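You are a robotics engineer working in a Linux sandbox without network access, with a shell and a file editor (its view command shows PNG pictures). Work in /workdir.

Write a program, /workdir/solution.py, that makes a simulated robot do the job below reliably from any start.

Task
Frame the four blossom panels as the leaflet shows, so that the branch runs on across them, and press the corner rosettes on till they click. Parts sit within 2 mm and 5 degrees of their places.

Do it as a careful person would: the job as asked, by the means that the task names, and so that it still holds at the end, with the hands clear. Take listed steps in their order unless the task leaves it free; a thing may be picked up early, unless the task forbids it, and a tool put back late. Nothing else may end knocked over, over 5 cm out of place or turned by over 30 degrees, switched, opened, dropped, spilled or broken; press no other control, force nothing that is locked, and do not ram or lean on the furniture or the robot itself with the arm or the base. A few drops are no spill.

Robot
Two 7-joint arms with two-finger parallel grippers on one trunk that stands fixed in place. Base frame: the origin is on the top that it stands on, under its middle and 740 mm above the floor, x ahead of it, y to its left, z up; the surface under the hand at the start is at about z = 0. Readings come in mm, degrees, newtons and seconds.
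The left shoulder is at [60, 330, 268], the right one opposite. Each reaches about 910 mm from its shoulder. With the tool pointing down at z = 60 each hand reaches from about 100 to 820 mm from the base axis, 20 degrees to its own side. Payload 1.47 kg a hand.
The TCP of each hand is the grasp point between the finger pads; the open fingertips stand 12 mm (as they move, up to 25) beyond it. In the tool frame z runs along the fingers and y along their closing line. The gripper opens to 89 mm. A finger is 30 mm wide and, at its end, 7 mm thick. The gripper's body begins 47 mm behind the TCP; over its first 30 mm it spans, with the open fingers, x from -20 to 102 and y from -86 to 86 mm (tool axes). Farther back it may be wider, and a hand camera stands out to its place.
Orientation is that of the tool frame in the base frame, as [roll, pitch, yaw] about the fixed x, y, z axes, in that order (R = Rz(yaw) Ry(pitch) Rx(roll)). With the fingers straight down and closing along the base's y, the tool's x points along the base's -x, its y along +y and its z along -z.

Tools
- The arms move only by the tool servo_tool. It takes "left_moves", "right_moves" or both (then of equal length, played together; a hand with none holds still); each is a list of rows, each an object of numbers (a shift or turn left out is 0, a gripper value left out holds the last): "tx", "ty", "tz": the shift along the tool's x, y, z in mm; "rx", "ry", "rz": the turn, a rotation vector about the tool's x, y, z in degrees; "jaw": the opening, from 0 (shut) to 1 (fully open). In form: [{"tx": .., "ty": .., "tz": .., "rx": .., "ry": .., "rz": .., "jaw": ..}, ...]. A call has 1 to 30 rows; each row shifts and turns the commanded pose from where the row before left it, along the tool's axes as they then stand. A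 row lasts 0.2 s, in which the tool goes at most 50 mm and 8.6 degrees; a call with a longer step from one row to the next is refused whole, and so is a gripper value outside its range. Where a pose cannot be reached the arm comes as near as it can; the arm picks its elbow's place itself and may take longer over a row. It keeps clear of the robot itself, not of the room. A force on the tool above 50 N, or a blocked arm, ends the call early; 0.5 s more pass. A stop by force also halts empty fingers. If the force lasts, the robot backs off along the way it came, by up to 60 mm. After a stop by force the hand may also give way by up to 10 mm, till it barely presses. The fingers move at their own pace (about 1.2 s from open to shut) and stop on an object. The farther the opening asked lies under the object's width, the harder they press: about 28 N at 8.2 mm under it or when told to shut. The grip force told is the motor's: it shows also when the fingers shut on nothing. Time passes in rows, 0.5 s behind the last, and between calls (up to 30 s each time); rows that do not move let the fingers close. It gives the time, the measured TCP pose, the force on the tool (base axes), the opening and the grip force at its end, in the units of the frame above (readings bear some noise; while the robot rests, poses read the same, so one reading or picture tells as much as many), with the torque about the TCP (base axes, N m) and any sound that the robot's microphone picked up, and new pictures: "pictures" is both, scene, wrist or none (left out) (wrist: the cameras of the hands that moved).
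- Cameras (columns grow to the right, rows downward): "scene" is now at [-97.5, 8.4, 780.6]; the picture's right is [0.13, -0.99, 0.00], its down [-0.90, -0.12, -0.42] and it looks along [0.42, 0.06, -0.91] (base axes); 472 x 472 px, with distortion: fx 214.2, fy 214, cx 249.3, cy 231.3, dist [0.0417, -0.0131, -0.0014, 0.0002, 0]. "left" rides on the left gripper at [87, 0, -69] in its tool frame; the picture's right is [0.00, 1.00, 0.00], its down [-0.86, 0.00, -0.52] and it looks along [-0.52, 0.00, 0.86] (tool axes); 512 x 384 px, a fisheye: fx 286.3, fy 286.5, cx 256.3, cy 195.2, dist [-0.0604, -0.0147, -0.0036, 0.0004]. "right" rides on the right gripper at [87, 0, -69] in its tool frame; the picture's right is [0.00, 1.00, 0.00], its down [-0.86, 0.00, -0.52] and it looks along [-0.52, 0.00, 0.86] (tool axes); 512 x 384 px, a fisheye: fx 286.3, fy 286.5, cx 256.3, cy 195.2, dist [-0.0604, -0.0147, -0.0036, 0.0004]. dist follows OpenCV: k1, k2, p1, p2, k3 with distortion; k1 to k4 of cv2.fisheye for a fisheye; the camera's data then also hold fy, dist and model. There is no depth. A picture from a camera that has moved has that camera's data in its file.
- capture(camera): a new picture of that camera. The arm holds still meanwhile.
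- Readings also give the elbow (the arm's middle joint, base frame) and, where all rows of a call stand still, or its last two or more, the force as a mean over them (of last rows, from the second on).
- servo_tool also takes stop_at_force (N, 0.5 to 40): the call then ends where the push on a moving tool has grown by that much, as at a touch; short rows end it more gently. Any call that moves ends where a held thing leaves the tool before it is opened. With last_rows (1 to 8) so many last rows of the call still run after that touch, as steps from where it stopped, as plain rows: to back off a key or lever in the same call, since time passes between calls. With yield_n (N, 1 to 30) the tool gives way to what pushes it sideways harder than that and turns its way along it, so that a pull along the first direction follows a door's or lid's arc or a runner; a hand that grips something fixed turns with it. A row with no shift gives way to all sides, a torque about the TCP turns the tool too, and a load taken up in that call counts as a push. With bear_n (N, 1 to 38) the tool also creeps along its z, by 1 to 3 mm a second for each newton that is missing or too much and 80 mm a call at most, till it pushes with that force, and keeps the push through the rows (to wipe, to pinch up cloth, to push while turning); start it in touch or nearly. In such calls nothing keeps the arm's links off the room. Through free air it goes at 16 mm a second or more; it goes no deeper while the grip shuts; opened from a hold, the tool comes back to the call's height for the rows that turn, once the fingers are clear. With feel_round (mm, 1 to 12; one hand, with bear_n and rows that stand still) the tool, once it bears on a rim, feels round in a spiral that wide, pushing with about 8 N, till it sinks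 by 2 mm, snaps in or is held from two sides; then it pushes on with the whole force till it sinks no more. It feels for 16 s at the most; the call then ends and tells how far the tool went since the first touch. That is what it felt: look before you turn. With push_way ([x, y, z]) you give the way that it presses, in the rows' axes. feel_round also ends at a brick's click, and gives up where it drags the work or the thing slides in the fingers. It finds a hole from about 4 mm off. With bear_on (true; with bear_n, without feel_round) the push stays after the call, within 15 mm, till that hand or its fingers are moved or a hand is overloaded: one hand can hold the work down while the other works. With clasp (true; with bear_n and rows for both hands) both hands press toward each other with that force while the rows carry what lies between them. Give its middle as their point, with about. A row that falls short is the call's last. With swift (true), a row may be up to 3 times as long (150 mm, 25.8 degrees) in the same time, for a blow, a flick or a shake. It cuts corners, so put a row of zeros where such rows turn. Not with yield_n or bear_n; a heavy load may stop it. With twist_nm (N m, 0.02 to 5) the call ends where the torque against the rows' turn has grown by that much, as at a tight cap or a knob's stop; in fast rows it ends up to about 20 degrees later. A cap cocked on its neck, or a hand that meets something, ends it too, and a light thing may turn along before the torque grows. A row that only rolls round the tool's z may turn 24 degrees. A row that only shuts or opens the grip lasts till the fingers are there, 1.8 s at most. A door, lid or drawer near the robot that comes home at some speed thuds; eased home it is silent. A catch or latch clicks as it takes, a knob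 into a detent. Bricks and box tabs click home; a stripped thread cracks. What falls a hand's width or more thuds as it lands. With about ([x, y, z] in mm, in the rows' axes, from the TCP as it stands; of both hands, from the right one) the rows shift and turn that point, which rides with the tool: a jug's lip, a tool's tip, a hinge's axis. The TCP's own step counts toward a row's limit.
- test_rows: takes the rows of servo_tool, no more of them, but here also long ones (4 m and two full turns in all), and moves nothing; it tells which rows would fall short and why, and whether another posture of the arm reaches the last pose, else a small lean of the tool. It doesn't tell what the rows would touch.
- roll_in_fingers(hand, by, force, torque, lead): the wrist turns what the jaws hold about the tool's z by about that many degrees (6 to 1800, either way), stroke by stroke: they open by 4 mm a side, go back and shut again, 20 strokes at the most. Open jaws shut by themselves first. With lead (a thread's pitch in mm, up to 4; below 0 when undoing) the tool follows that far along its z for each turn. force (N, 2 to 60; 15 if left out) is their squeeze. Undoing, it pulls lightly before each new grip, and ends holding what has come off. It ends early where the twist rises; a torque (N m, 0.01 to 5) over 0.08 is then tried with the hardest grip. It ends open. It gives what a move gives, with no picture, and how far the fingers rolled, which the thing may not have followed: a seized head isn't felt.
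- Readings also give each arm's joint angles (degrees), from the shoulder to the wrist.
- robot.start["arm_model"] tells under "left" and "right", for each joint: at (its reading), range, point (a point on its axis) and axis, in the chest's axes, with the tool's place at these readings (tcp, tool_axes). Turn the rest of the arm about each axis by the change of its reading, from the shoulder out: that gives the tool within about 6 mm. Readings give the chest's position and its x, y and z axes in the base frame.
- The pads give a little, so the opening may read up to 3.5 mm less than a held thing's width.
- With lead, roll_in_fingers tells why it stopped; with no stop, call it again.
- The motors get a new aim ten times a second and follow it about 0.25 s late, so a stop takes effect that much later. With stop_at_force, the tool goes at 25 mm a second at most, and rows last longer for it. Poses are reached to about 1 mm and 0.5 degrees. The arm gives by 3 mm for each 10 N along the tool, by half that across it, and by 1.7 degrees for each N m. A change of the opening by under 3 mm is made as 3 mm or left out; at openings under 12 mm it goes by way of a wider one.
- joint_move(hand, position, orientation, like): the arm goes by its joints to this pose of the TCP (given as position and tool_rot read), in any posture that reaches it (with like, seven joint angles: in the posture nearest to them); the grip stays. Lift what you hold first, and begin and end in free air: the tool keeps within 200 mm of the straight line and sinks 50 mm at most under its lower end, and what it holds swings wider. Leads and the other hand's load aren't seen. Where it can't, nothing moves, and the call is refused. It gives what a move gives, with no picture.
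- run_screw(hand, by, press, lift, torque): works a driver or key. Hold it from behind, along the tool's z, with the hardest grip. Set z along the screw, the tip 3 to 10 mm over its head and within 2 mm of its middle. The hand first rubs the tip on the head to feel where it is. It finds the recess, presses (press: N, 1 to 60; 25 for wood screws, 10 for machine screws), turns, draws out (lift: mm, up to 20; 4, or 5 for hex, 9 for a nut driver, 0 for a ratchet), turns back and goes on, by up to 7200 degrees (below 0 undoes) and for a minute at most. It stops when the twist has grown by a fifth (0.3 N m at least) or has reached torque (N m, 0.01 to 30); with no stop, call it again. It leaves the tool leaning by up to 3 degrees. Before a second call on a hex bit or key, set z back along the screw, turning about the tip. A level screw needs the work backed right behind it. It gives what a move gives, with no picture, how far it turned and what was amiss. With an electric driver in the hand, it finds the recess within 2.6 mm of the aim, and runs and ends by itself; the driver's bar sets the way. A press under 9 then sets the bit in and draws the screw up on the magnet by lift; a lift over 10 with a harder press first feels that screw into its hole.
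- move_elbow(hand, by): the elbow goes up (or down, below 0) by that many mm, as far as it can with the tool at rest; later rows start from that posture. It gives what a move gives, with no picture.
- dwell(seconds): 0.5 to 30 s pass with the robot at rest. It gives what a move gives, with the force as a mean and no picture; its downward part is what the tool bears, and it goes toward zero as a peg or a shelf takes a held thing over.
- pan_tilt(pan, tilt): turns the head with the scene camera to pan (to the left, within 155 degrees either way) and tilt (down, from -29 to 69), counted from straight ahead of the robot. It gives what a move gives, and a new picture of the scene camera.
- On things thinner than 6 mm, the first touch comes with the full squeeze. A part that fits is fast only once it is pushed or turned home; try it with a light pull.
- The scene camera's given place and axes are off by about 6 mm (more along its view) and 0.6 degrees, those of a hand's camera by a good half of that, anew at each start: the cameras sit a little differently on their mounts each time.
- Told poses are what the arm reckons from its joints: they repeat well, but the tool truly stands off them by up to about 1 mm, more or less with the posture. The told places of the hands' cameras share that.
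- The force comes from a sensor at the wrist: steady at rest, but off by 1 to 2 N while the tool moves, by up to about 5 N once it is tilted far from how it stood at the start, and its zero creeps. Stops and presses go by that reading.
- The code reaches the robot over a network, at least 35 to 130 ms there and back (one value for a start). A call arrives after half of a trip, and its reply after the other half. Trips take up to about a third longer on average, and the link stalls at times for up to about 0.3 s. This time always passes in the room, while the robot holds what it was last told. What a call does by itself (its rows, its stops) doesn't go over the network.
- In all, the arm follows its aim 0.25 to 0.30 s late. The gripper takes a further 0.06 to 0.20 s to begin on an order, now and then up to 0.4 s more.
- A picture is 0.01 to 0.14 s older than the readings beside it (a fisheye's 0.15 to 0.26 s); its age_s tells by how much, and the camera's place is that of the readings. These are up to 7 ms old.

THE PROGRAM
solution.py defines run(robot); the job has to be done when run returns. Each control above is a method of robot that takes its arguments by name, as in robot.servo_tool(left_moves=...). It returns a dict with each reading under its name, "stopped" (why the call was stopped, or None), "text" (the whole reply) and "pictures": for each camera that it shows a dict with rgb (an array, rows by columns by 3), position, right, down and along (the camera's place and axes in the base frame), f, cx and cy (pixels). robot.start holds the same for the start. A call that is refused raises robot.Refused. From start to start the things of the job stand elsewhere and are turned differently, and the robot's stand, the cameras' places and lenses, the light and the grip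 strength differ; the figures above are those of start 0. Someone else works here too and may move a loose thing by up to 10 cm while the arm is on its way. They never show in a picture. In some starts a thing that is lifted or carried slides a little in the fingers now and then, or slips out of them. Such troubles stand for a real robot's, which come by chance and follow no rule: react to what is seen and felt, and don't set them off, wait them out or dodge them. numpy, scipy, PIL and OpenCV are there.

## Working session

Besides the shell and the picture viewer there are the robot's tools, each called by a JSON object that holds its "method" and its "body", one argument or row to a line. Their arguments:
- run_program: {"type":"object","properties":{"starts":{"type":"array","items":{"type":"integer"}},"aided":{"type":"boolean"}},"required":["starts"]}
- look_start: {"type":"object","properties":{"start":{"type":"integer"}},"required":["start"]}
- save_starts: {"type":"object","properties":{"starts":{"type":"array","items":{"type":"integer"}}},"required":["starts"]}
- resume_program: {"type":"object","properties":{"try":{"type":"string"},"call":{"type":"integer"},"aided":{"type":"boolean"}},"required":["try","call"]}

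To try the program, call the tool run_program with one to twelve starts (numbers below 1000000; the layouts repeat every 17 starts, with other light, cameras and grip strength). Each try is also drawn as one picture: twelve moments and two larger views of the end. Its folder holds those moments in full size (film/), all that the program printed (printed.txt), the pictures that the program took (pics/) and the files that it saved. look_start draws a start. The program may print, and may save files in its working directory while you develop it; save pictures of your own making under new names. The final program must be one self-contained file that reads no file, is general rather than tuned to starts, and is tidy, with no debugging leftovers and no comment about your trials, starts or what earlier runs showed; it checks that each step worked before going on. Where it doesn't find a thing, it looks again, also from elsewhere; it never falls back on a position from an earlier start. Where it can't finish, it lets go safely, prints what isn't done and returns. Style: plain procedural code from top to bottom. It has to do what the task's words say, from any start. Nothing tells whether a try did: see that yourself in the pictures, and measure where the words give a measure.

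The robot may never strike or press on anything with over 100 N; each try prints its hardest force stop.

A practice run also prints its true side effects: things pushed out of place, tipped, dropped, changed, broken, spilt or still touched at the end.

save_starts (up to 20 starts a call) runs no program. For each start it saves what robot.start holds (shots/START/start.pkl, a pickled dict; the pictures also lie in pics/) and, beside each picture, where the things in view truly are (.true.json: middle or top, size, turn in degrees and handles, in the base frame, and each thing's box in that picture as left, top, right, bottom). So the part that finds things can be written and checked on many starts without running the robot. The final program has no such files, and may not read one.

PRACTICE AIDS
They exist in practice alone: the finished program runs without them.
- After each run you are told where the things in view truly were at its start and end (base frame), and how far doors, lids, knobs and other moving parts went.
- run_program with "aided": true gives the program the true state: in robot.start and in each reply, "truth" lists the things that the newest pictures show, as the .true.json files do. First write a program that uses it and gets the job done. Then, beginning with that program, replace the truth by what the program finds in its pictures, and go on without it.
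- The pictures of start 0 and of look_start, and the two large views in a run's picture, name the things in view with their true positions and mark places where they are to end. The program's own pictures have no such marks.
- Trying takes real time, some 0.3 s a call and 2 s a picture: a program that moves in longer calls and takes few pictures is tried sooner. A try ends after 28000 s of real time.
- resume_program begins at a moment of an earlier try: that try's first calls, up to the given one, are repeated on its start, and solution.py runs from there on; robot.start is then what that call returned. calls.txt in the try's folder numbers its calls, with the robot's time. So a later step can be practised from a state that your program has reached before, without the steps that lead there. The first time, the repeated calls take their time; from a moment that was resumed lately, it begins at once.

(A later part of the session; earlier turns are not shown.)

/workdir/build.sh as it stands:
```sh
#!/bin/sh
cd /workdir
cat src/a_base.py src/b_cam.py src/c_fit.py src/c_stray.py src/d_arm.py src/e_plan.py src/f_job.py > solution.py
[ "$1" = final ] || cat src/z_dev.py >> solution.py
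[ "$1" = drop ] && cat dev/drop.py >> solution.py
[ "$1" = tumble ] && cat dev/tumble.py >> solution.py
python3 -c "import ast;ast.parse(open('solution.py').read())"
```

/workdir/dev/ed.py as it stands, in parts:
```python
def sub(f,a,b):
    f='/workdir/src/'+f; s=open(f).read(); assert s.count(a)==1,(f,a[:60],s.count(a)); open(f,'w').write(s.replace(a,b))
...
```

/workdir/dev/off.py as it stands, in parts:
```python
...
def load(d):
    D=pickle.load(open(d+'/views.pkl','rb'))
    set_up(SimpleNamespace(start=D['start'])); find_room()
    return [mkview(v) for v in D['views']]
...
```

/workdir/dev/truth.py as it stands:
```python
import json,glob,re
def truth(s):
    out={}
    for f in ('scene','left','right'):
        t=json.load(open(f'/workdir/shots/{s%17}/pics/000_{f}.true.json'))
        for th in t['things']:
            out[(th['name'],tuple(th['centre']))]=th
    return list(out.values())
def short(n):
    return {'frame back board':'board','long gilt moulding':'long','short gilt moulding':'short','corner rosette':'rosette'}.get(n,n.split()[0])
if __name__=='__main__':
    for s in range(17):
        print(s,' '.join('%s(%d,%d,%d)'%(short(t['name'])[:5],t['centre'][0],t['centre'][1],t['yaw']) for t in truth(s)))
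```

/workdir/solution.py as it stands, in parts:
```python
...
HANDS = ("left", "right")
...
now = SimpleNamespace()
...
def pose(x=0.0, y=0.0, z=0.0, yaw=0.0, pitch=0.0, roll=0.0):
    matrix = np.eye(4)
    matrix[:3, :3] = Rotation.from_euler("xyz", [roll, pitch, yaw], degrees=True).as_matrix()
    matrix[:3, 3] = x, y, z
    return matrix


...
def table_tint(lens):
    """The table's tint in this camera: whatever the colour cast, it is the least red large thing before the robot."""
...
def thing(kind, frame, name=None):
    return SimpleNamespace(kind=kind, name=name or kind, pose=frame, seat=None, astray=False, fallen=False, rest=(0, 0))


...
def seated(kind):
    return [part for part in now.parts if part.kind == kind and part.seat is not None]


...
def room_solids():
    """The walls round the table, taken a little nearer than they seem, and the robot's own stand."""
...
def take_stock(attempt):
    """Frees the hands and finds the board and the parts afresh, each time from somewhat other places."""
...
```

```bash
cd /workdir && export PYTHONPATH=dev:$PYTHONPATH && python3 -c "
from ed import *
sub('c_fit.py','range(-30, 31), 1, 0.35)','range(-30, 31), 1, 0.25)')" && cat dev/tumble.py && cat src/e_plan.py && for d in runs/036*; do echo $d; grep -E "===|STRAY|LOCATE|TROUBLE|END|Error|!!" $d/log.txt | cut -c1-200; done
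```

```text
_adv, _trials, _st = advance, [('short', 0), ('long', 0), ('panel', 0), ('short', 1), ('long', 1)], {'wrong': 0}
MOST_STEPS, MOST_TROUBLES = 44, 8
def advance(kind):
    if not strays():
        if not _trials:
            raise SystemError('enough')
        k, _st['wrong'] = _trials.pop(0)
        rs = sorted((p for p in loose_parts() if p.kind == k), key=lambda p: norm(p.pose[:2, 3] - (400, 0)))
        part = rs[0]
        part.rest, part.fallen, part.astray = (180, 0) if k == 'panel' else (0, 180), True, True
        _say('=== TUMBLE', k, _st['wrong'])
    elif _st['wrong']:
        part = strays()[0]
        if abs(part.rest[1]) == 90:
            _st['wrong'] = 0
            part.pose = part.pose @ pose(yaw=180); _say('=== WRONG WAY')
    _adv(strays()[0].kind)
_wrap('locate', lambda *a: _say('  truth tilts', [(t['name'][:5], t['centre'], t['tilt']) for v in _V[::-1][:3] for t in v['read'].get('truth', []) if t['tilt'] > 5][:1]))


# ---------------------------------------------------------------- planning a transfer

HOVER = 55
GRIP_HEIGHT = {"panel": 6.5, "long": 11, "short": 11, "rosette": 2}
# Where along a part to grip it so that the camera sees its near end; the best place first.
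SIGHTED_SHIFTS = {"panel": (-16, -2, 14, 32), "long": (57, 68, 82), "short": (14, 27, 43, 60), "rosette": (0,)}
BLIND_SHIFTS = {"panel": (50, -34, -50), "long": (20, -20, -60, 100), "short": (-25, -55), "rosette": (-8, 8)}
# A panel that lies on its face is taken by one end and tipped over the other.
END_SHIFTS = (-40,)
PEG_PLAY = 0.6


def free_seats(part):
    """The poses on the board in which this part may still go."""
    if part.kind == "panel":
        seats = [pose(POCKET_X[list(BLOSSOMS).index(part.name)], 0, POCKET_FLOOR, 90)]
    elif part.kind == "long":
        seats = [pose(0, s * (PEG_Y + PEG_PLAY), BOARD_TOP, yaw) for s in (-1, 1) for yaw in (0, 180)]
    elif part.kind == "short":
        seats = [pose(s * (PEG_X + PEG_PLAY), 0, BOARD_TOP, yaw) for s in (-1, 1) for yaw in (90, 270)]
    else:
        seats = [pose(x, y, FRAME_TOP, yaw) for x, y in CORNERS for yaw in np.arange(22.5, 360, 45)]
    return [seat for seat in seats if all(norm(seat[:2, 3] - done.seat[:2, 3]) > 5 for done in seated(part.kind))]


def is_round(part):
    return part.kind == "rosette" and not any(part.rest)


def grasps(part, awkward):
    """Tool poses in a part's frame, each with a cost. Awkward ones will do only to move it aside."""
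    kind, width, face_down = part.kind, width_of(part), part.rest[0] > 90
    turns = range(0, 360, 45 if is_round(part) else 180)
    shifts = SIGHTED_SHIFTS[kind] + (BLIND_SHIFTS[kind] if awkward else ())
    if face_down and kind == "panel":
        shifts = END_SHIFTS
    leans = (0, 15, -12, 30) + ((-24, -32, 42, 52) if awkward else ()) + (67,) * face_down
    for turn, shift, lean, higher in product(turns, shifts, leans, (0, 3) if awkward else (0,)):
        cost = abs(lean) / (10 if awkward else 4) + abs(shift - shifts[0]) / 30 + higher
        height = GRIP_HEIGHT[kind] + (SIZE[kind][1] - width) / 2 + higher + 15 * abs(np.sin(np.radians(lean)))
        if kind == "rosette":
            corner = min(1 + 15 * np.cos(np.radians(lean)), 11)
            shift = np.clip(shift * (abs(lean) < 20) + lean / 2.5, -corner, corner)
        tips = pose(yaw=turn) @ pose(shift, 0, height, pitch=-lean) @ FINGERS_DOWN
        yield tips @ pose(z=-finger_length(width)), cost


def strain(hand, tools):
    """How hard these tool poses are for an arm; infinite where they are plainly out of its reach."""
    wrist = tools[..., :3, 3] - 247 * tools[..., :3, 2] - [*now.arms[hand].foot, 268]
    radius = norm(wrist[..., :2], axis=-1)
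    bearing = np.arctan2(wrist[..., 1], wrist[..., 0])
    turn = wrapped(np.degrees(np.arctan2(tools[..., 1, 0], tools[..., 0, 0]) - bearing))
    possible = (radius > 190) & (abs(norm(wrist, axis=-1) - 488) < 252) & (abs(turn) < 165)
    lean = np.degrees(np.arccos(np.clip(-tools[..., 2, 2], -1, 1)))
    return np.where(possible, ((radius - 450) / 230) ** 4 + (turn / 150) ** 4 + (lean / 54) ** 8, np.inf)


def low_things(but):
    """The board and the parts, with room for flutes and blossoms."""
    solids = [solids_at(now.board.pose, PRISMS["board"] + PEGS)]
    solids += [solids_at(part.pose, [(outline, low, high + 2.5) for outline, low, high in PRISMS[part.kind]])
               for part in now.parts if part is not but]
    return np.vstack(solids)


def lowest_fingertip(tool, gap):
    return carried(tool, [(x, 0, finger_length(gap)) for x in (-15, 15)])[:, 2].min()


def body_height(tool, gap):
    """How high the lowest point of the gripper's body is."""
    balls = hand_balls(gap)
    body = balls_at(tool, balls[balls[:, 2] < -40])
    return (body[:, 2] - body[:, 3]).min()


def leans_far(tool):
    """Such a hand needs more room, as its body and the forearm come down beside it."""
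    return tool[2, 2] > -0.7


def body_gap(things, tool, gap):
    """How far the gripper's body is from these things."""
    balls = hand_balls(gap)
    body = balls_at(tool, balls[balls[:, 2] < -40])
    return (distance_to(things, body[:, :3]) - body[:, 3]).min() - 12 * leans_far(tool)


def opening_for(hand, part, tool):
    """How far to open to take a part with the tool at this pose; None where there is no room."""
    things = low_things(part)
    for gap, margin in ((width_of(part) + 15, 3), (width_of(part) + 8, 1)):
        fingers = balls_at(tool, np.array([
            (x, side * (gap / 2 + radius), finger_length(gap) - back, radius) for x in (-11.5, -4, 4, 11.5)
            for side in (-1, 1) for back, radius in ((3, 3.5), (11, 3.5), (25, 7))]))
        room = min((distance_to(things, fingers[:, :3]) - fingers[:, 3]).min(), body_gap(things, tool, gap))
        if (room > margin and body_height(tool, gap) > 15
                and clearance(hand, [tool, raised(tool, HOVER)], hand_balls(gap)) >= 4 + 40 * leans_far(tool)):
            return gap
    return None


def hover_over(target):
    return raised(target, HOVER + (3 - target[2, 3] if target[2, 2] > 0.8 else 20))


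def way_up(part, tool):
    """The way on which a tool lifts a part; one that lies at an arm's foot is drawn away from it first."""
    outline = carried(part.pose, EDGES[part.kind][:, 0])[:, :2]
    away = min((point - arm.foot for point in outline for arm in now.arms.values()), key=norm)
    clear = pose(*unit(away) * max(FOOT_RADIUS + 25 - norm(away), 0), 4) @ tool
    return line(tool, clear, 8) + line(clear, raised(clear, HOVER - 4), 15)


def rehearse(hand, part, grasp, gap, target):
    """Goes through a transfer in the model and asks the robot. Returns the stage that fails, if any."""
    empty = hand_balls(gap)
    loaded = np.vstack([empty, load_balls(part.kind, inv(grasp))])
    over_part, at_part = raised(part.pose, HOVER) @ grasp, part.pose @ grasp
    over_target, at_target = hover_over(target) @ grasp, target @ grasp
    cramped = leans_far(at_target) and body_gap(low_things(part), at_target, gap) < 3
    if cramped or clearance(hand, [over_target, at_target], loaded) < 4 + 40 * leans_far(at_target):
        return "room"
    park(OTHER[hand])
    legs, joints, start = [], joint_angles(hand), now.arms[hand].aim
    for stage, over, at, up, balls in (("take", over_part, at_part, way_up(part, at_part), empty),
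                                       ("put", over_target, at_target, line(at_target, over_target), loaded)):
        way = next(free_ways(hand, joints, start, over, balls, spare=3), None)
        dip = line(over, at) + up
        track = way and joints_along(hand, way[1], dip)
        if not track or clearance(hand, dip, empty, track) < 0:
            return stage
        legs, joints, start = legs + way[0] + [line(over, at), up], track[-1], up[-1]
        if not in_reach(hand, legs):
            return stage
    return None


def alike(tools, others):
    """For each pose, how many of the others are much the same."""
    apart = (tools[..., None, :3, :] - np.reshape(others, (-1, 4, 4))[:, :3]) * [60, 60, 60, 1]
    return (norm(apart, axis=(-2, -1)) < 22).sum(-1)


def plan_transfer(part, targets, costs, awkward):
    """The easiest way that works to bring a part to one of these poses; None if there is none.

    What has been tried before, and is needed again because it failed, counts as less easy."""
    if not len(targets):
        return None
    takes, table = [], []
    for (grasp, cost), hand in product(list(grasps(part, awkward)), HANDS):
        tool, tried = part.pose @ grasp, now.arms[hand].tried
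        cost += strain(hand, tool) + 0.5 * now.arms[hand].parked + alike(tool, tried)
        gap = np.isfinite(cost) and opening_for(hand, part, tool)
        if gap and body_height(targets[0] @ grasp, gap) > 3 and lowest_fingertip(targets[0] @ grasp, gap) > -3:
            takes.append((hand, grasp, gap))
            cost += gap < width_of(part) + 10
            table.append(cost + costs + strain(hand, targets @ grasp) + alike(targets @ grasp, tried))
    table, effort = np.array(table), 0
    while effort < 150 and np.isfinite(table).any():
        take, index = np.unravel_index(table.argmin(), table.shape)
        hand, grasp, gap = takes[take]
        failed = rehearse(hand, part, grasp, gap, targets[index])
        if failed is None:
            return SimpleNamespace(hand=hand, grasp=grasp, gap=gap, target=targets[index], seat=None,
                                   cost=table[take, index])
        table[take, slice(None) if failed == "take" else index] = np.inf
        table[take] += 0.1 + 0.5 * (norm((targets - targets[index])[:, :3] * [100, 100, 100, 1], axis=(1, 2)) < 100)
        effort += 0.1 if failed == "room" else 1
    return None


def free_spots(part):
    """Level poses on the table at which a part would lie well clear of all else, and the room round each."""
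    length, width = SIZE[part.kind]
    x, y = np.array(now.table_size) / 2 - 32
    places = np.array([now.table @ pose(*at) for at in product(np.arange(-x, x, 35), np.arange(-y, y, 35))])
    turns = [pose(yaw=yaw) for yaw in range(0, 45 if is_round(part) else 360, 30)]
    spots = (places[:, None] @ turns).reshape(-1, 4, 4)
    things, room = low_things(part), np.inf
    for along in np.linspace(-1, 1, length // 30 + 1) * (length - width) / 2:
        points = (spots @ [along, 0, 11, 1])[:, :3]
        to_edge = ((x, y) - abs(carried(inv(now.table), points)[:, :2])).min(1)
        room = np.minimum(room, np.minimum(to_edge, distance_to(things, points) - width / 2))
        free = (room > 28) & (distance_to(now.tall, points) > width / 2 + 75)
        spots, room = spots[free], room[free]
    return spots, room


def can_seat(hand, kind, grasp, seat):
    """Whether a hand could hold a part at its seat with this grasp."""
    target = now.board.pose @ seat
    loaded = np.vstack([hand_balls(SIZE[kind][1] + 8), load_balls(kind, inv(grasp))])
    tools = [hover_over(target) @ grasp, target @ grasp]
    if not np.isfinite(strain(hand, tools[1])) or clearance(hand, tools, loaded) < 4:
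        return False
    track = [upright(hand, tool) for tool in tools]
    return all(joints is not None for joints in track) and clearance(hand, tools, loaded, track, other_arm=False) >= 5


def plan_righting(part):
    """A transfer after which a tumbled part is let go turned back so far that it may tip upright.

    Where there is no room for that even when daring, the part is only moved to where there is more."""
    pitch, roll = part.rest
    tumble, turn = pose(pitch=pitch, roll=roll), pose(pitch=-0.62 * pitch, roll=-min(0.56 * roll, 57))
    height = middle_height(part, turn @ tumble) + (6 if pitch else 2)
    tipped = raised(turn, height) @ pose(z=-middle_height(part, tumble))
    (spots, room), found = free_spots(part), part.pose
    away, cramped = norm(spots[:, :2, 3] - found[:2, 3], axis=1), (np.maximum(120 - room, 0) / 30) ** 2
    choices = [(spots @ tipped, cramped + away / 400)]
    if now.daring:
        onward = np.min([strain(hand, spots @ grasp) + strain(hand, spots @ tipped @ grasp)
                         for (grasp, _), hand in product(grasps(part, True), HANDS)], axis=0)
        hemmed_in = (np.maximum(260 - distance_to(now.tall, spots[:, :3, 3] + (0, 0, 11)), 0) / 60) ** 2
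        choices.append((spots, cramped + hemmed_in + onward + 8 * (away < 80)))
    for targets, costs in choices:
        plans = []
        for yaw in range(0, 360, 45) if part.kind == "rosette" and pitch > 90 else [0]:
            part.pose = found @ pose(yaw=yaw)
            plans.append((plan_transfer(part, targets, costs, True), part.pose))
        if any(plan for plan, _ in plans):
            plan, part.pose = min(plans, key=lambda pair: pair[0].cost if pair[0] else np.inf)
            return plan
    return None


def plan_relay(part):
    """A transfer to a free spot from which the part is easy to bring to its seat."""
    spots = free_spots(part)[0]
    onward = np.full(len(spots), np.inf)
    for (grasp, cost), hand in product(list(grasps(part, False)), HANDS):
        seats = [seat for seat in free_seats(part) if can_seat(hand, part.kind, grasp, seat)]
        if seats:
            cost += strain(hand, now.board.pose @ np.array(seats) @ grasp).min()
            onward = np.minimum(onward, cost + 2 * strain(hand, spots @ grasp))
    onward += norm(spots[:, :2, 3] - part.pose[:2, 3], axis=1) / 400 + 5 * alike(spots, part.pose)
    return plan_transfer(part, spots, onward, True)


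def plan_for(part):
    """Straight to the seat, unless it is much easier, or only possible, by way of a spot on the table."""
    if part.astray:
        return plan_righting(part) if any(part.rest) else plan_relay(part)
    plan = plan_transfer(part, now.board.pose @ np.array(free_seats(part)), 0, False)
    if plan:
        plan.seat = inv(now.board.pose) @ plan.target
    if plan is None or plan.cost > 5:
        relay = plan_relay(part)
        if relay and (plan is None or relay.cost + 2 < plan.cost):
            return relay
    return plan
runs/036_start181
  110 v15 === TUMBLE short 0
  110 v15 STRAY PLAN short (2.0, 'left', 'gap', 39, 'grasp', [14.0, 0.0, 36.0], 'pick', [305.0, -13.0, 36.0, 13.0, -0.0, -0.0], 'put', [358.0, 9.0, 32.0, -10.0, 0.0, -57.0])
  202 v21 LOCATE short 0.97 (0, 0) [400.3, 356.3, 0.6] [0.3, 0.0, 179.3] 6
  276 v31 === TUMBLE long 0
  276 v31 STRAY PLAN long (3.3, 'left', 'gap', 39, 'grasp', [57.0, 0.0, 36.0], 'pick', [382.0, -28.0, 36.0, 28.0, 0.0, 0.0], 'put', [430.0, 22.0, 32.0, -23.0, 0.0, -57.0])
  371 v37 LOCATE long 0.85 (0, 0) [401.8, 461.5, 0.6] [0.2, 0.0, -179.8] 6
  441 v47 === TUMBLE panel 0
  452 v47 STRAY PLAN red None
  452 v47 STRAY PLAN red (7.1, 'right', 'gap', 61, 'grasp', [-40.0, 0.0, 30.0], 'pick', [285.0, 11.0, 30.0, -4.0, -0.0, 0.0], 'put', [335.0, -47.0, 30.0, -133.0, 0.0, -0.0])
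  538 v50 LOCATE red 0.64 (0, 0) [248.7, -575.4, 1.5] [-0.1, -0.2, 179.1] 3
  605 v60 === TUMBLE short 1
  617 v60 STRAY PLAN short (11.1, 'left', 'gap', 39, 'grasp', [19.0, 0.0, 39.0], 'pick', [360.0, 4.0, 39.0, -5.0, 12.0, 0.0], 'put', [263.0, 3.0, 33.0, -44.0, 7.0, -58.0])
  694 v65 LOCATE short 0.86 (0, 90) [297.2, 342.0, 1.1] [-2.9, -0.1, 149.4] 5
  694 v65 === WRONG WAY
  694 v65 STRAY PLAN short (7.3, 'right', 'gap', 35, 'grasp', [14.0, 0.0, 38.0], 'pick', [708.0, 69.0, 39.0, -100.0, 0.0, 3.0], 'put', [534.0, -25.0, 34.0, 25.0, 0.0, -50.0])
  729 v65   !! right stopped in row 18 (right hand): the held thing left the tool; the commanded pose is now the measured one None [369.3, -188.4, 192.5] 30
  729 v65 TROUBLE stopped in row 18 (right hand): the held thing left the tool; the commanded pose is now the measured one
  782 v71 LOCATE short 0.87 (0, 90) [358.8, -131.2, 12.7] [0.3, 0.2, -74.7] 6
  813 v71 STRAY PLAN short (5.8, 'right', 'gap', 35, 'grasp', [-14.0, -0.0, 38.0], 'pick', [363.0, 36.0, 51.0, 70.0, -0.0, -0.0], 'put', [552.0, -29.0, 34.0, 29.0, 0.0, 50.0])
  840 v71   !! right stopped in row 29 (right hand): the held thing left the tool; the commanded pose is now the measured one None [541.4, -599.7, 107.3] 29
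  840 v71 TROUBLE stopped in row 29 (right hand): the held thing left the tool; the commanded pose is now the measured one
  895 v77 LOCATE short 0.68 (0, 0) [506.9, -447.3, 0.7] [0.1, -0.1, 164.0] 6
  961 v87 === TUMBLE long 1
  961 v87 STRAY PLAN long (2.8, 'right', 'gap', 39, 'grasp', [57.0, 0.0, 36.0], 'pick', [637.0, 58.0, 37.0, -53.0, 0.0, 0.0], 'put', [683.0, 62.0, 32.0, 117.0, 0.0, -57.0])
 1037 v93 LOCATE long 1.22 (0, 0) [340.7, 205.5, 0.6] [0.3, 0.0, 5.0] 6
    raise SystemError('enough')
SystemError: enough
 1115 v103 END cpu 185 {'panel': 0, 'long': 0, 'short': 0, 'rosette': 0}
runs/036_start183
  114 v15 === TUMBLE short 0
  114 v15 STRAY PLAN short (3.2, 'left', 'gap', 39, 'grasp', [14.0, 0.0, 36.0], 'pick', [284.0, -3.0, 37.0, 3.0, 0.0, 0.0], 'put', [502.0, 12.0, 32.0, 78.0, 0.0, -57.0])
  210 v21 LOCATE short 0.82 (0, 0) [584.2, 424.2, 0.6] [-0.4, -0.0, 89.6] 6
  281 v31 === TUMBLE long 0
  281 v31 STRAY PLAN long (5.8, 'left', 'gap', 39, 'grasp', [57.0, 0.0, 36.0], 'pick', [321.0, -11.0, 37.0, 14.0, 0.0, -0.0], 'put', [295.0, 60.0, 32.0, -60.0, 0.0, -57.0])
  348 v34 LOCATE long 1.1 (0, 0) [152.4, 552.4, 0.8] [0.5, 0.1, -179.7] 3
  418 v44 === TUMBLE panel 0
  429 v44 STRAY PLAN red (38.6, 'left', 'gap', 61, 'grasp', [52.0, -0.0, 34.0], 'pick', [609.0, -60.0, 34.0, 67.0, -30.0, 0.0], 'put', [386.0, 3.0, 112.0, -123.0, 82.0, -0.0])
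  532 v50 LOCATE red 0.66 (180, 0) [454.7, 350.1, 1.3] [0.8, 0.4, -113.2] 6
  562 v50 STRAY PLAN red (15.8, 'left', 'gap', 54, 'grasp', [58.0, -0.0, 33.0], 'pick', [373.0, -5.0, 34.0, 73.0, -52.0, -1.0], 'put', [440.0, 13.0, 119.0, 47.0, 60.0, -0.0])
  654 v56 LOCATE red 0.44 (0, 0) [497.6, 439.4, 1.0] [0.2, 0.4, 60.0] 6
  722 v66 === TUMBLE short 1
  722 v66 STRAY PLAN short (7.1, 'left', 'gap', 39, 'grasp', [19.0, 0.0, 39.0], 'pick', [231.0, 15.0, 39.0, -11.0, 12.0, -0.0], 'put', [286.0, 2.0, 33.0, -13.0, 7.0, -58.0])
  816 v72 LOCATE short 0.83 (0, 90) [328.8, 328.5, 0.7] [0.4, 0.1, 179.9] 6
  816 v72 === WRONG WAY
  846 v72 STRAY PLAN short (5.7, 'left', 'gap', 35, 'grasp', [43.0, 0.0, 38.0], 'pick', [312.0, -0.0, 39.0, 0.0, -0.0, -0.0], 'put', [310.0, 1.0, 34.0, -1.0, 0.0, -50.0])
  935 v78 LOCATE short 1.0 (0, 180) [326.2, 329.3, 0.7] [-0.2, -0.1, 0.7] 6
  935 v78 STRAY PLAN short (6.8, 'right', 'gap', 39, 'grasp', [-14.0, -0.0, 36.0], 'pick', [706.0, 69.0, 37.0, 112.0, 0.0, 0.0], 'put', [193.0, -68.0, 32.0, 68.0, 0.0, 57.0])
 1022 v81 LOCATE short 1.08 (0, 180) [118.0, -474.3, 0.7] [0.8, 0.0, -0.4] 3
 1022 v81 STRAY PLAN short (9.0, 'right', 'gap', 39, 'grasp', [62.0, -0.0, 39.0], 'pick', [188.0, -51.0, 40.0, -130.0, -15.0, -1.0], 'put', [182.0, -91.0, 33.0, 79.0, -8.0, 58.0])
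 1108 v84 LOCATE short 0.92 (0, 90) [116.2, -498.3, 0.7] [0.9, -0.1, -179.8] 3
 1108 v84 STRAY PLAN short (5.9, 'right', 'gap', 35, 'grasp', [-24.0, -0.0, 42.0], 'pick', [186.0, -64.0, 43.0, 64.0, 24.0, -1.0], 'put', [198.0, -66.0, 36.0, 85.0, 15.0, 53.0])
 1179 v87 LOCATE short 1.25 (0, 0) [117.6, -498.1, 0.5] [0.0, -0.0, -179.0] 3
 1244 v97 === TUMBLE long 1
 1254 v97 STRAY PLAN long (5.8, 'left', 'gap', 39, 'grasp', [57.0, 0.0, 36.0], 'pick', [314.0, 29.0, 36.0, -17.0, 0.0, -0.0], 'put', [296.0, 9.0, 32.0, -39.0, 0.0, -57.0])
 1333 v102 LOCATE long 0.96 (0, 0) [286.6, 377.1, 0.7] [-0.7, -0.0, -30.0] 5
    raise SystemError('enough')
SystemError: enough
 1398 v112 END cpu 190 {'panel': 0, 'long': 0, 'short': 0, 'rosette': 0}
runs/036_start184
   11 v0 TROUBLE the board is not to be seen
   20 v1 TROUBLE the board is not to be seen
   22 v1 END cpu 0 {'panel': 0, 'long': 0, 'short': 0, 'rosette': 0}
runs/036_start186
  116 v15 === TUMBLE short 0
  116 v15 STRAY PLAN short (3.6, 'left', 'gap', 39, 'grasp', [14.0, 0.0, 36.0], 'pick', [377.0, 1.0, 36.0, 2.0, 0.0, 0.0], 'put', [236.0, 58.0, 32.0, -58.0, 0.0, -57.0])
  180 v18 LOCATE short 1.25 (0, 0) [173.0, 497.5, 0.7] [0.3, -0.2, -0.1] 3
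  245 v28 === TUMBLE long 0
  245 v28 STRAY PLAN long (6.9, 'right', 'gap', 39, 'grasp', [-68.0, 0.0, 36.0], 'pick', [599.0, 63.0, 37.0, 111.0, 0.0, 0.0], 'put', [597.0, -14.0, 32.0, -76.0, 0.0, 57.0])
  322 v34 LOCATE long 1.19 (0, 0) [397.3, 197.4, 0.8] [0.4, 0.1, -6.3] 6
  399 v44 === TUMBLE panel 0
  399 v44 STRAY PLAN red None
  410 v44 STRAY PLAN red (36.9, 'right', 'gap', 61, 'grasp', [52.0, -0.0, 37.0], 'pick', [541.0, 20.0, 37.0, -32.0, -30.0, -0.0], 'put', [564.0, -21.0, 111.0, -129.0, 82.0, -0.0])
  437 v44   !! right stopped in row 14 (right hand): the held thing left the tool; the commanded pose is now the measured one None [614.4, -363.4, 185.2] 23
  437 v44 TROUBLE stopped in row 14 (right hand): the held thing left the tool; the commanded pose is now the measured one
  488 v50 LOCATE red 0.45 (0, 0) [597.5, -254.5, 1.5] [-0.1, -0.1, 102.5] 6
  557 v60 === TUMBLE short 1
  568 v60 STRAY PLAN short (2.4, 'left', 'gap', 39, 'grasp', [14.0, 0.0, 36.0], 'pick', [351.0, 20.0, 37.0, 12.0, 0.0, 0.0], 'put', [460.0, 16.0, 32.0, -16.0, 0.0, -57.0])
  652 v66 LOCATE short 0.79 (0, 0) [488.0, 426.3, 0.7] [-0.5, 0.1, 0.1] 6
  724 v76 === TUMBLE long 1
  724 v76 STRAY PLAN long (5.9, 'left', 'gap', 39, 'grasp', [57.0, 0.0, 36.0], 'pick', [418.0, -19.0, 37.0, 13.0, 0.0, 0.0], 'put', [538.0, 26.0, 32.0, -26.0, 0.0, -57.0])
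  820 v82 LOCATE long 0.69 (0, 0) [488.2, 531.8, 0.6] [0.1, -0.0, -179.0] 6
    raise SystemError('enough')
SystemError: enough
  893 v92 END cpu 132 {'panel': 0, 'long': 0, 'short': 0, 'rosette': 0}
runs/036_start187
  114 v15 === TUMBLE short 0
  114 v15 STRAY PLAN short (2.5, 'left', 'gap', 39, 'grasp', [14.0, 0.0, 36.0], 'pick', [315.0, 14.0, 36.0, -14.0, -0.0, -0.0], 'put', [549.0, 24.0, 32.0, 6.0, -0.0, -57.0])
  205 v21 LOCATE short 0.79 (0, 0) [563.7, 519.7, 0.6] [0.5, 0.0, -150.4] 6
  276 v31 === TUMBLE long 0
  276 v31 STRAY PLAN long (10.6, 'left', 'gap', 39, 'grasp', [20.0, 0.0, 36.0], 'pick', [267.0, -11.0, 36.0, 8.0, 0.0, -0.0], 'put', [225.0, 51.0, 32.0, -81.0, 0.0, -57.0])
  336 v34 LOCATE long 0.92 (0, 0) [173.0, 485.5, 0.7] [-0.4, 0.0, -29.3] 3
  399 v44 === TUMBLE panel 0
  409 v44 STRAY PLAN red (13.5, 'left', 'gap', 54, 'grasp', [58.0, -0.0, 33.0], 'pick', [459.0, -28.0, 33.0, -67.0, -52.0, 0.0], 'put', [483.0, -36.0, 119.0, 125.0, 60.0, -0.0])
  500 v50 LOCATE red 0.71 (180, 0) [428.8, 73.1, 0.9] [-0.6, -0.2, 98.2] 6
  525 v50 STRAY PLAN red (16.4, 'left', 'gap', 61, 'grasp', [56.0, -0.0, 34.0], 'pick', [413.0, -29.0, 35.0, -53.0, -42.0, 1.0], 'put', [464.0, -32.0, 116.0, 122.0, 70.0, -0.0])
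  614 v56 LOCATE red 0.5 (0, 0) [450.9, 100.5, 1.2] [0.0, 0.6, 91.1] 6
  678 v66 === TUMBLE short 1
  678 v66 STRAY PLAN short (2.6, 'left', 'gap', 39, 'grasp', [27.0, 0.0, 36.0], 'pick', [566.0, 21.0, 36.0, 8.0, 0.0, -0.0], 'put', [578.0, 24.0, 32.0, 36.0, 0.0, -57.0])
  770 v72 LOCATE short 0.74 (0, 0) [603.6, 521.5, 0.8] [0.3, 0.2, -119.0] 6
  835 v82 === TUMBLE long 1
  835 v82 STRAY PLAN long (7.8, 'left', 'gap', 39, 'grasp', [82.0, 0.0, 36.0], 'pick', [296.0, 5.0, 37.0, -9.0, -0.0, 0.0], 'put', [452.0, 23.0, 32.0, 37.0, 0.0, -57.0])
  927 v88 LOCATE long 0.85 (0, 0) [464.9, 419.8, 0.6] [0.1, 0.0, -119.6] 6
    raise SystemError('enough')
SystemError: enough
  993 v98 END cpu 148 {'panel': 0, 'long': 0, 'short': 0, 'rosette': 0}
runs/036_start188
  125 v15 === TUMBLE short 0
  125 v15 STRAY PLAN short (4.2, 'left', 'gap', 39, 'grasp', [14.0, 0.0, 36.0], 'pick', [330.0, 37.0, 37.0, -36.0, 0.0, -0.0], 'put', [328.0, 81.0, 32.0, -51.0, 0.0, -57.0])
  191 v18 LOCATE short 1.28 (0, 0) [117.2, 617.1, 0.8] [0.8, -0.1, -150.3] 3
  260 v28 === TUMBLE long 0
  273 v28 STRAY PLAN long (6.4, 'left', 'gap', 39, 'grasp', [57.0, 0.0, 36.0], 'pick', [299.0, 4.0, 37.0, 3.0, 0.0, 0.0], 'put', [833.0, -57.0, 32.0, 57.0, 0.0, -57.0])
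  371 v34 LOCATE long 0.82 (0, 0) [464.2, -397.5, 0.7] [0.7, -0.0, 0.3] 6
  442 v44 === TUMBLE panel 0
  454 v44 STRAY PLAN red (20.0, 'right', 'gap', 61, 'grasp', [56.0, -0.0, 34.0], 'pick', [427.0, 42.0, 34.0, -47.0, -42.0, -0.0], 'put', [478.0, 78.0, 116.0, -78.0, 70.0, -0.0])
  550 v50 LOCATE red 0.85 (180, 0) [164.7, 150.5, 6.9] [-0.0, -5.0, -4.2] 6
  577 v50 STRAY PLAN red (14.1, 'right', 'gap', 61, 'grasp', [58.0, -0.0, 33.0], 'pick', [503.0, 71.0, 45.0, 104.0, -47.0, 0.0], 'put', [190.0, 82.0, 119.0, -82.0, 60.0, -0.0])
  753 v66 LOCATE red 0.63 (0, 0) [100.9, -142.1, 0.7] [-0.1, -0.0, -0.1] 6
  826 v76 === TUMBLE short 1
  838 v76 STRAY PLAN short (2.4, 'left', 'gap', 39, 'grasp', [14.0, 0.0, 36.0], 'pick', [420.0, 39.0, 37.0, -50.0, 0.0, 0.0], 'put', [496.0, 36.0, 32.0, -6.0, 0.0, -57.0])
  922 v82 LOCATE short 0.51 (0, -90) [455.8, 606.3, 1.0] [0.1, 0.3, 30.5] 6
  922 v82 === WRONG WAY
  952 v82 STRAY PLAN short (1.3, 'left', 'gap', 35, 'grasp', [-14.0, -0.0, 38.0], 'pick', [497.0, 35.0, 39.0, -4.0, 0.0, 0.0], 'put', [525.0, 33.0, 34.0, -3.0, 0.0, -50.0])
 1034 v88 LOCATE short 0.59 (0, 180) [490.1, 602.2, 1.1] [1.1, -0.2, -149.2] 6
 1067 v88 STRAY PLAN short (3.3, 'left', 'gap', 39, 'grasp', [-14.0, -0.0, 36.0], 'pick', [523.0, 32.0, 37.0, -2.0, 0.0, -1.0], 'put', [462.0, 33.0, 32.0, 147.0, 0.0, 57.0])
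 1088 v88   !! left stopped in row 11 (left hand): the held thing left the tool; the commanded pose is now the measured one None [480.3, 597.2, 106.2] 26
 1088 v88 TROUBLE stopped in row 11 (left hand): the held thing left the tool; the commanded pose is now the measured one
 1143 v94 LOCATE short 0.62 (0, 0) [397.5, 602.1, 1.0] [-0.2, 0.4, -104.8] 6
 1213 v104 === TUMBLE long 1
 1224 v104 STRAY PLAN long (3.7, 'right', 'gap', 39, 'grasp', [57.0, 0.0, 36.0], 'pick', [467.0, -8.0, 37.0, 9.0, 0.0, 0.0], 'put', [460.0, -4.0, 32.0, 4.0, 0.0, -57.0])
 1245 v104   !! right stopped in row 5 (right hand): the held thing left the tool; the commanded pose is now the measured one None [522.4, -396.7, 90.9] 5
 1245 v104 TROUBLE stopped in row 5 (right hand): the held thing left the tool; the commanded pose is now the measured one
 1298 v110 LOCATE long 0.81 (0, 0) [467.2, -395.8, 0.8] [-0.0, -0.1, 0.5] 6
    raise SystemError('enough')
SystemError: enough
 1368 v120 END cpu 184 {'panel': 0, 'long': 0, 'short': 0, 'rosette': 0}
```

```bash
cd /workdir && head -c 1500 runs/033_start7793/printed.txt; sed -n 112,130p runs/033_start7793/calls.txt | cut -c1-170; ls runs/033_start7793; ls dev
```

```text
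Trouble: stopped in row 9 (right hand): the held thing left the tool; the commanded pose is now the measured one
Trouble: the panel that fell is not to be seen
Trouble: the panel that fell is not to be seen
Trouble: the panel that fell is not to be seen
Trouble: the panel that fell is not to be seen
Trouble: the panel that fell is not to be seen
Trouble: the panel that fell is not to be seen
Trouble: the panel that fell is not to be seen
Trouble: the panel that fell is not to be seen
Trouble: the panel that fell is not to be seen
Trouble: the panel that fell is not to be seen
Trouble: the panel that fell is not to be seen
Trouble: the panel that fell is not to be seen
Trouble: the panel that fell is not to be seen
Trouble: the panel that fell is not to be seen
Not done: 4 of 4 panel parts are not in place.
Not done: 2 of 2 long parts are not in place.
Not done: 2 of 2 short parts are not in place.
Not done: 4 of 4 rosette parts are not in place.
112 171.0 s test_rows
113 172.7 s servo_tool
114 178.1 s servo_tool
115 178.9 s servo_tool
116 179.0 s test_rows
117 185.7 s servo_tool
118 188.3 s servo_tool
119 190.1 s joint_move
120 190.9 s servo_tool
121 191.0 s test_rows
122 194.4 s servo_tool
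123 195.3 s servo_tool
124 204.7 s servo_tool
125 204.8 s test_rows
126 206.4 s servo_tool
127 212.4 s servo_tool
128 214.2 s joint_move
129 215.0 s servo_tool
130 215.1 s test_rows
calls.txt
film
film.png
pics
printed.txt
solution.py
a.png
all.sh
b.png
cal.py
cam.py
cases
chk.py
chk_more.py
col.py
drop.py
ed.py
ev.py
flip.py
lc.py
lg.sh
lib0.py
loc.py
m2.py
mkcases.py
mont.py
obs.pkl
off.py
pm.py
prev.py
rp.py
rp2.py
rt.py
scene0.png
scene1.png
sim.py
simw.py
survey.py
t.py
t1.py
t10.py
t11.py
t2.py
t20.py
t21.py
t22.py
t3.py
t4.py
t5.py
t6.py
t7.py
t8.py
t9.py
tints.py
tints2.py
truth.py
tumble.py
v.py
w.py
```

{"method": "save_starts", "body": {
  "starts": [7793]
}}

```text
shots/7793: start.pkl, pics/000_scene.true.json, pics/000_right.true.json, pics/000_left.true.json
```

View /workdir/runs/033_start7793/film.png

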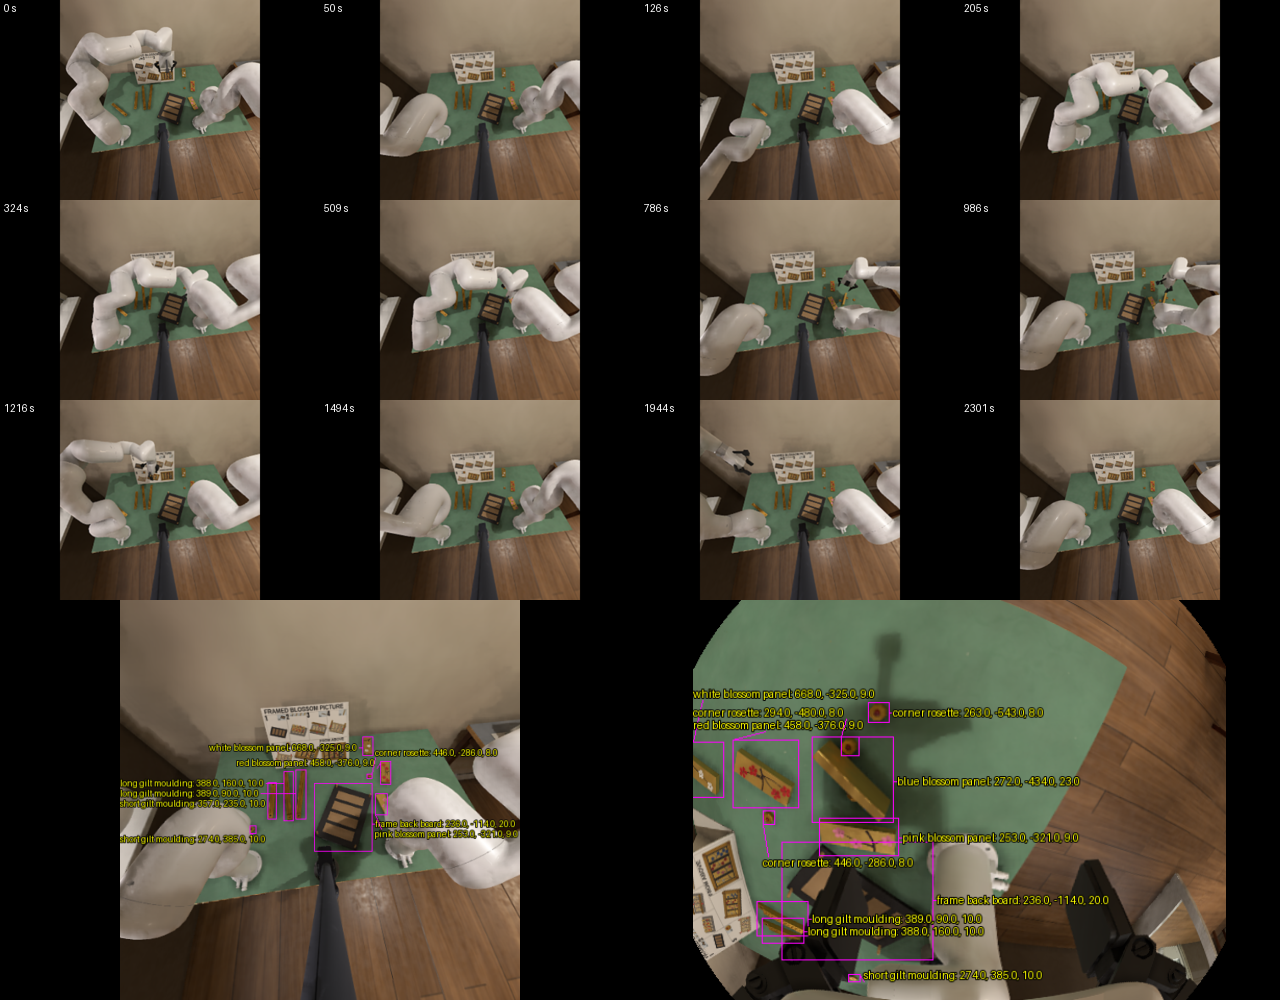

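```bash
cd /workdir && export PYTHONPATH=dev:$PYTHONPATH && ./build.sh && python3 - <<'E'
from off import *
st=pickle.load(open('shots/7793/start.pkl','rb'))
set_up(SimpleNamespace(start=st)); find_room()
am={h:{k:np.asarray(v).tolist() for k,v in m.items()} for h,m in st['arm_model'].items()}
open('solution.py','a').write('''
_AM=%r
_TT=%r
_TB=%r
_su=set_up
def set_up(robot):
    class P:
        start=dict(robot.start,arm_model=_AM,pictures={'left':'left','right':'right'})
        def __getattr__(s,n): return getattr(robot,n)
    globals()['table_tint']=lambda h: np.array(_TT[h])
    _su(P())
def find_room():
    now.table,now.table_size=np.array(_TB[0]),_TB[1]; now.tall=room_solids()
    take_stock(0)
    p=thing('panel',pose(280,-420,40,30),'blue'); p.astray=True
    now.parts=[q for q in now.parts if q.name!='blue']+[p]
    return True
_adv=advance
def advance(kind):
    if len(seated('panel'))>=4: raise SystemError('enough')
    _adv(kind)
'''%(am,{h:now.arms[h].table_tint.tolist() for h in HANDS},(now.table.tolist(),now.table_size)))
E
python3 -c "import ast;ast.parse(open('/workdir/solution.py').read())"
```

```text
(no output)
```

{"method": "resume_program", "body": {
  "try": "033_start7793",
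  "call": 123
}}

```text
start 7793: the program ran to its end; ended at 1795 s after 914 calls; force stops 0; side effects: none; picture: runs/046_start7793/film.png
truly, at the start (base frame, mm): frame back board middle [236.0, -114.0, 20.0], turned 153.0 degrees; white blossom panel middle [668.0, -325.0, 9.0], turned 80.0 degrees; pink blossom panel middle [253.0, -321.0, 9.0], turned -80.0 degrees; red blossom panel middle [458.0, -376.0, 9.0], turned 76.0 degrees; blue blossom panel middle [190.0, -489.0, 9.0], turned 166.0 degrees; long gilt moulding middle [389.0, 90.0, 10.0], turned -8.0 degrees; short gilt moulding middle [357.0, 235.0, 10.0], turned -2.0 degrees; long gilt moulding middle [388.0, 160.0, 10.0], turned 4.0 degrees; short gilt moulding middle [274.0, 385.0, 10.0], turned -134.0 degrees; corner rosette middle [446.0, -286.0, 8.0], turned 33.0 degrees; corner rosette middle [294.0, -480.0, 8.0], turned 82.0 degrees; corner rosette middle [271.0, -403.0, 8.0], turned -9.0 degrees; corner rosette middle [263.0, -543.0, 8.0], turned -142.0 degrees; leaflet middle [659.0, 16.0, 133.0], turned -90.0 degrees
truly, at the end (base frame, mm): frame back board middle [236.0, -114.0, 20.0], turned 153.0 degrees; white blossom panel middle [668.0, -325.0, 9.0], turned 80.0 degrees; pink blossom panel middle [253.0, -321.0, 9.0], turned -80.0 degrees; red blossom panel middle [458.0, -376.0, 9.0], turned 76.0 degrees; blue blossom panel middle [466.0, -573.0, 9.0], turned -120.0 degrees; long gilt moulding middle [389.0, 90.0, 10.0], turned -8.0 degrees; short gilt moulding middle [357.0, 235.0, 10.0], turned -2.0 degrees; long gilt moulding middle [388.0, 160.0, 10.0], turned 4.0 degrees; short gilt moulding middle [274.0, 385.0, 10.0], turned -134.0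 degrees; corner rosette middle [446.0, -286.0, 8.0], turned 33.0 degrees; corner rosette middle [294.0, -480.0, 8.0], turned 82.0 degrees; corner rosette middle [271.0, -403.0, 8.0], turned -9.0 degrees; corner rosette middle [263.0, -543.0, 8.0], turned -142.0 degrees
Trouble: the fingers missed the panel
Trouble: the fingers missed the panel
Trouble: the fingers missed the panel
Trouble: the fingers missed the panel
Trouble: the fingers missed the panel
Trouble: the fingers missed the panel
Trouble: the fingers missed the panel
Trouble: the fingers missed the panel
Trouble: the fingers missed the panel
Trouble: the fingers missed the panel
Not done: 4 of 4 panel parts are not in place.
Not done: 2 of 2 long parts are not in place.
Not done: 2 of 2 short parts are not in place.
Not done: 4 of 4 rosette parts are not in place.
 1795 v119 END cpu 268 {'panel': 0, 'long': 0, 'short': 0, 'rosette': 0}
```

```bash
cd /workdir && grep -E "===|STRAY|LOCATE|TROUBLE|END|Error|!!|grip|lower|parts" runs/046_start7793/log.txt | cut -c1-220 | head -50
```

```text
  309 v15 parts [('long', 389.0, 90.0, 0.0, -8), ('long', 389.0, 159.0, 1.0, 4), ('red', 457.0, -377.0, 1.0, 166), ('white', 671.0, -325.0, 1.0, 171), ('pink', 252.0, -321.0, 1.0, 11), ('short', 273.0, 385.0, 1.0, 46), (
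  352 v19 LOCATE blue 0.35 (0, -90) [273.4, -436.8, 0.8] [0.7, 0.2, -31.3] 4
  352 v19 STRAY PLAN blue (2.7, 'right', 'gap', 30.7, 'grasp', [14.0, 0.0, 47.0], 'pick', [253.0, -27.0, 47.0, -4.0, 0.0, 1.0], 'put', [490.0, -32.0, 38.0, 2.0, 0.0, 50.0])
  377 v19   lower 40.0 False [285.4, -444.7, 46.4] F [-0.3, -0.3, 0.0] 
  379 v19   grip right
  389 v19   lower 27.0 False [476.0, -589.6, 36.6] F [-0.8, -0.1, 3.2] 
  442 v25 LOCATE blue 0.24 (0, 0) [468.6, -575.0, 1.4] [0.8, 0.5, -29.4] 6
  573 v41 LOCATE blue 0.34 (0, -90) [349.3, 231.7, 0.7] [-1.6, -0.0, -3.4] 6
  573 v41 STRAY PLAN blue (2.7, 'left', 'gap', 30.7, 'grasp', [-50.0, 0.0, 47.0], 'pick', [257.0, -21.0, 47.0, 18.0, -0.0, -2.0], 'put', [379.0, -4.0, 38.0, 34.0, 0.0, 50.0])
  603 v41   lower 40.0 False [299.7, 234.2, 46.6] F [0.0, -0.1, -0.4] 
  604 v41 TROUBLE the fingers missed the panel
  660 v47 LOCATE blue 0.36 (0, -90) [366.7, 232.9, 0.7] [-1.3, -0.0, 177.5] 6
  689 v47 STRAY PLAN blue (1.6, 'left', 'gap', 30.7, 'grasp', [16.0, -0.0, 47.0], 'pick', [307.0, -19.0, 47.0, 16.0, 0.0, 1.0], 'put', [390.0, 3.0, 38.0, 27.0, 0.0, -50.0])
  706 v47   lower 40.0 False [350.9, 233.2, 47.2] F [0.0, -0.3, 0.2] 
  707 v47 TROUBLE the fingers missed the panel
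  765 v53 LOCATE blue 0.37 (0, -90) [359.1, 232.6, 0.6] [0.1, -0.0, -2.9] 6
  765 v53 STRAY PLAN blue (2.5, 'right', 'gap', 30.7, 'grasp', [-16.0, 0.0, 47.0], 'pick', [630.0, 63.0, 47.0, -66.0, -0.0, 0.0], 'put', [701.0, 61.0, 38.0, -31.0, 0.0, 50.0])
  796 v53   lower 40.0 False [343.0, 233.0, 46.5] F [0.1, 0.0, -0.6] 
  798 v53 TROUBLE the fingers missed the panel
  849 v59 LOCATE blue 0.36 (0, -90) [359.2, 231.7, 1.0] [-3.7, -0.0, -3.6] 6
  873 v59 STRAY PLAN blue (3.6, 'left', 'gap', 30.7, 'grasp', [14.0, 0.0, 47.0], 'pick', [328.0, -17.0, 48.0, 13.0, -0.0, -4.0], 'put', [484.0, 8.0, 38.0, 142.0, -0.0, 50.0])
  891 v59   lower 40.0 False [373.8, 234.8, 46.4] F [0.6, -0.5, 0.1] 
  892 v59 TROUBLE the fingers missed the panel
  947 v65 LOCATE blue 0.36 (0, -90) [360.4, 232.6, 0.6] [-0.1, -0.0, -3.0] 6
  947 v65 STRAY PLAN blue (3.6, 'right', 'gap', 30.7, 'grasp', [-50.0, 0.0, 47.0], 'pick', [618.0, 66.0, 47.0, -69.0, -0.0, -0.0], 'put', [748.0, 61.0, 38.0, -61.0, 0.0, 50.0])
 1024 v71 LOCATE blue 0.36 (0, -90) [361.2, 232.8, 0.6] [-0.2, -0.1, -3.4] 6
 1046 v71 STRAY PLAN blue (3.6, 'left', 'gap', 30.7, 'grasp', [-14.0, -0.0, 47.0], 'pick', [303.0, -19.0, 47.0, -165.0, 0.0, 0.0], 'put', [417.0, 5.0, 38.0, 25.0, 0.0, -50.0])
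 1066 v71   lower 40.0 False [347.1, 233.1, 46.3] F [0.6, -1.0, -0.1] 
 1067 v71 TROUBLE the fingers missed the panel
 1116 v77 LOCATE blue 0.37 (0, -90) [360.9, 233.1, 0.6] [-0.4, 0.1, -3.1] 6
 1116 v77 STRAY PLAN blue (3.7, 'right', 'gap', 30.7, 'grasp', [-22.0, 0.0, 50.0], 'pick', [630.0, 64.0, 50.0, -67.0, -15.0, -0.0], 'put', [742.0, 60.0, 40.0, -42.0, -9.0, 51.0])
 1192 v83 LOCATE blue 0.37 (0, -90) [358.0, 232.5, 0.6] [-0.4, 0.0, -1.7] 6
 1192 v83 STRAY PLAN blue (2.6, 'left', 'gap', 30.7, 'grasp', [16.0, -0.0, 47.0], 'pick', [329.0, -17.0, 47.0, -164.0, -0.0, 0.0], 'put', [432.0, 4.0, 38.0, -4.0, 0.0, -50.0])
 1226 v83   lower 40.0 False [373.9, 231.8, 46.8] F [0.5, -0.8, -0.1] 
 1228 v83 TROUBLE the fingers missed the panel
 1278 v89 LOCATE blue 0.36 (0, -90) [359.5, 232.1, 0.9] [-3.2, -0.0, -3.6] 6
 1306 v89 STRAY PLAN blue (4.2, 'left', 'gap', 30.7, 'grasp', [-34.0, 0.0, 47.0], 'pick', [282.0, -19.0, 47.0, 16.0, -0.0, -3.0], 'put', [326.0, -10.0, 38.0, 40.0, 0.0, 50.0])
 1322 v89   lower 40.0 False [326.2, 237.4, 47.0] F [0.5, -0.6, -0.2] 
 1323 v89 TROUBLE the fingers missed the panel
 1378 v95 LOCATE blue 0.36 (0, -90) [361.0, 232.5, 0.6] [0.1, 0.1, -4.1] 6
 1378 v95 STRAY PLAN blue (4.3, 'right', 'gap', 30.7, 'grasp', [-16.0, 0.0, 47.0], 'pick', [632.0, 63.0, 47.0, -67.0, 0.0, 0.0], 'put', [460.0, -32.0, 38.0, 2.0, 0.0, 50.0])
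 1416 v95   lower 40.0 False [344.8, 233.5, 46.5] F [-0.3, -1.1, -0.8] 
 1417 v95 TROUBLE the fingers missed the panel
 1469 v101 LOCATE blue 0.37 (0, -90) [355.9, 233.5, 0.6] [-0.3, -0.0, -3.1] 6
 1492 v101 STRAY PLAN blue (3.7, 'right', 'gap', 30.7, 'grasp', [16.0, -0.0, 47.0], 'pick', [644.0, 61.0, 47.0, 116.0, 0.0, 0.0], 'put', [782.0, 57.0, 38.0, 123.0, 0.0, -50.0])
 1564 v107 LOCATE blue 0.36 (0, -90) [353.3, 233.2, 0.5] [0.0, 0.0, -3.4] 6
 1588 v107 STRAY PLAN blue (4.3, 'left', 'gap', 30.7, 'grasp', [-2.0, 0.0, 47.0], 'pick', [307.0, -18.0, 47.0, 15.0, 0.0, 0.0], 'put', [450.0, 4.0, 38.0, 176.0, 0.0, 50.0])
 1606 v107   lower 40.0 False [351.6, 233.5, 46.1] F [0.8, -0.3, -0.5] 
 1608 v107 TROUBLE the fingers missed the panel
 1662 v113 LOCATE blue 0.36 (0, -90) [358.2, 230.9, 1.3] [-5.6, -0.1, -2.6] 6
```

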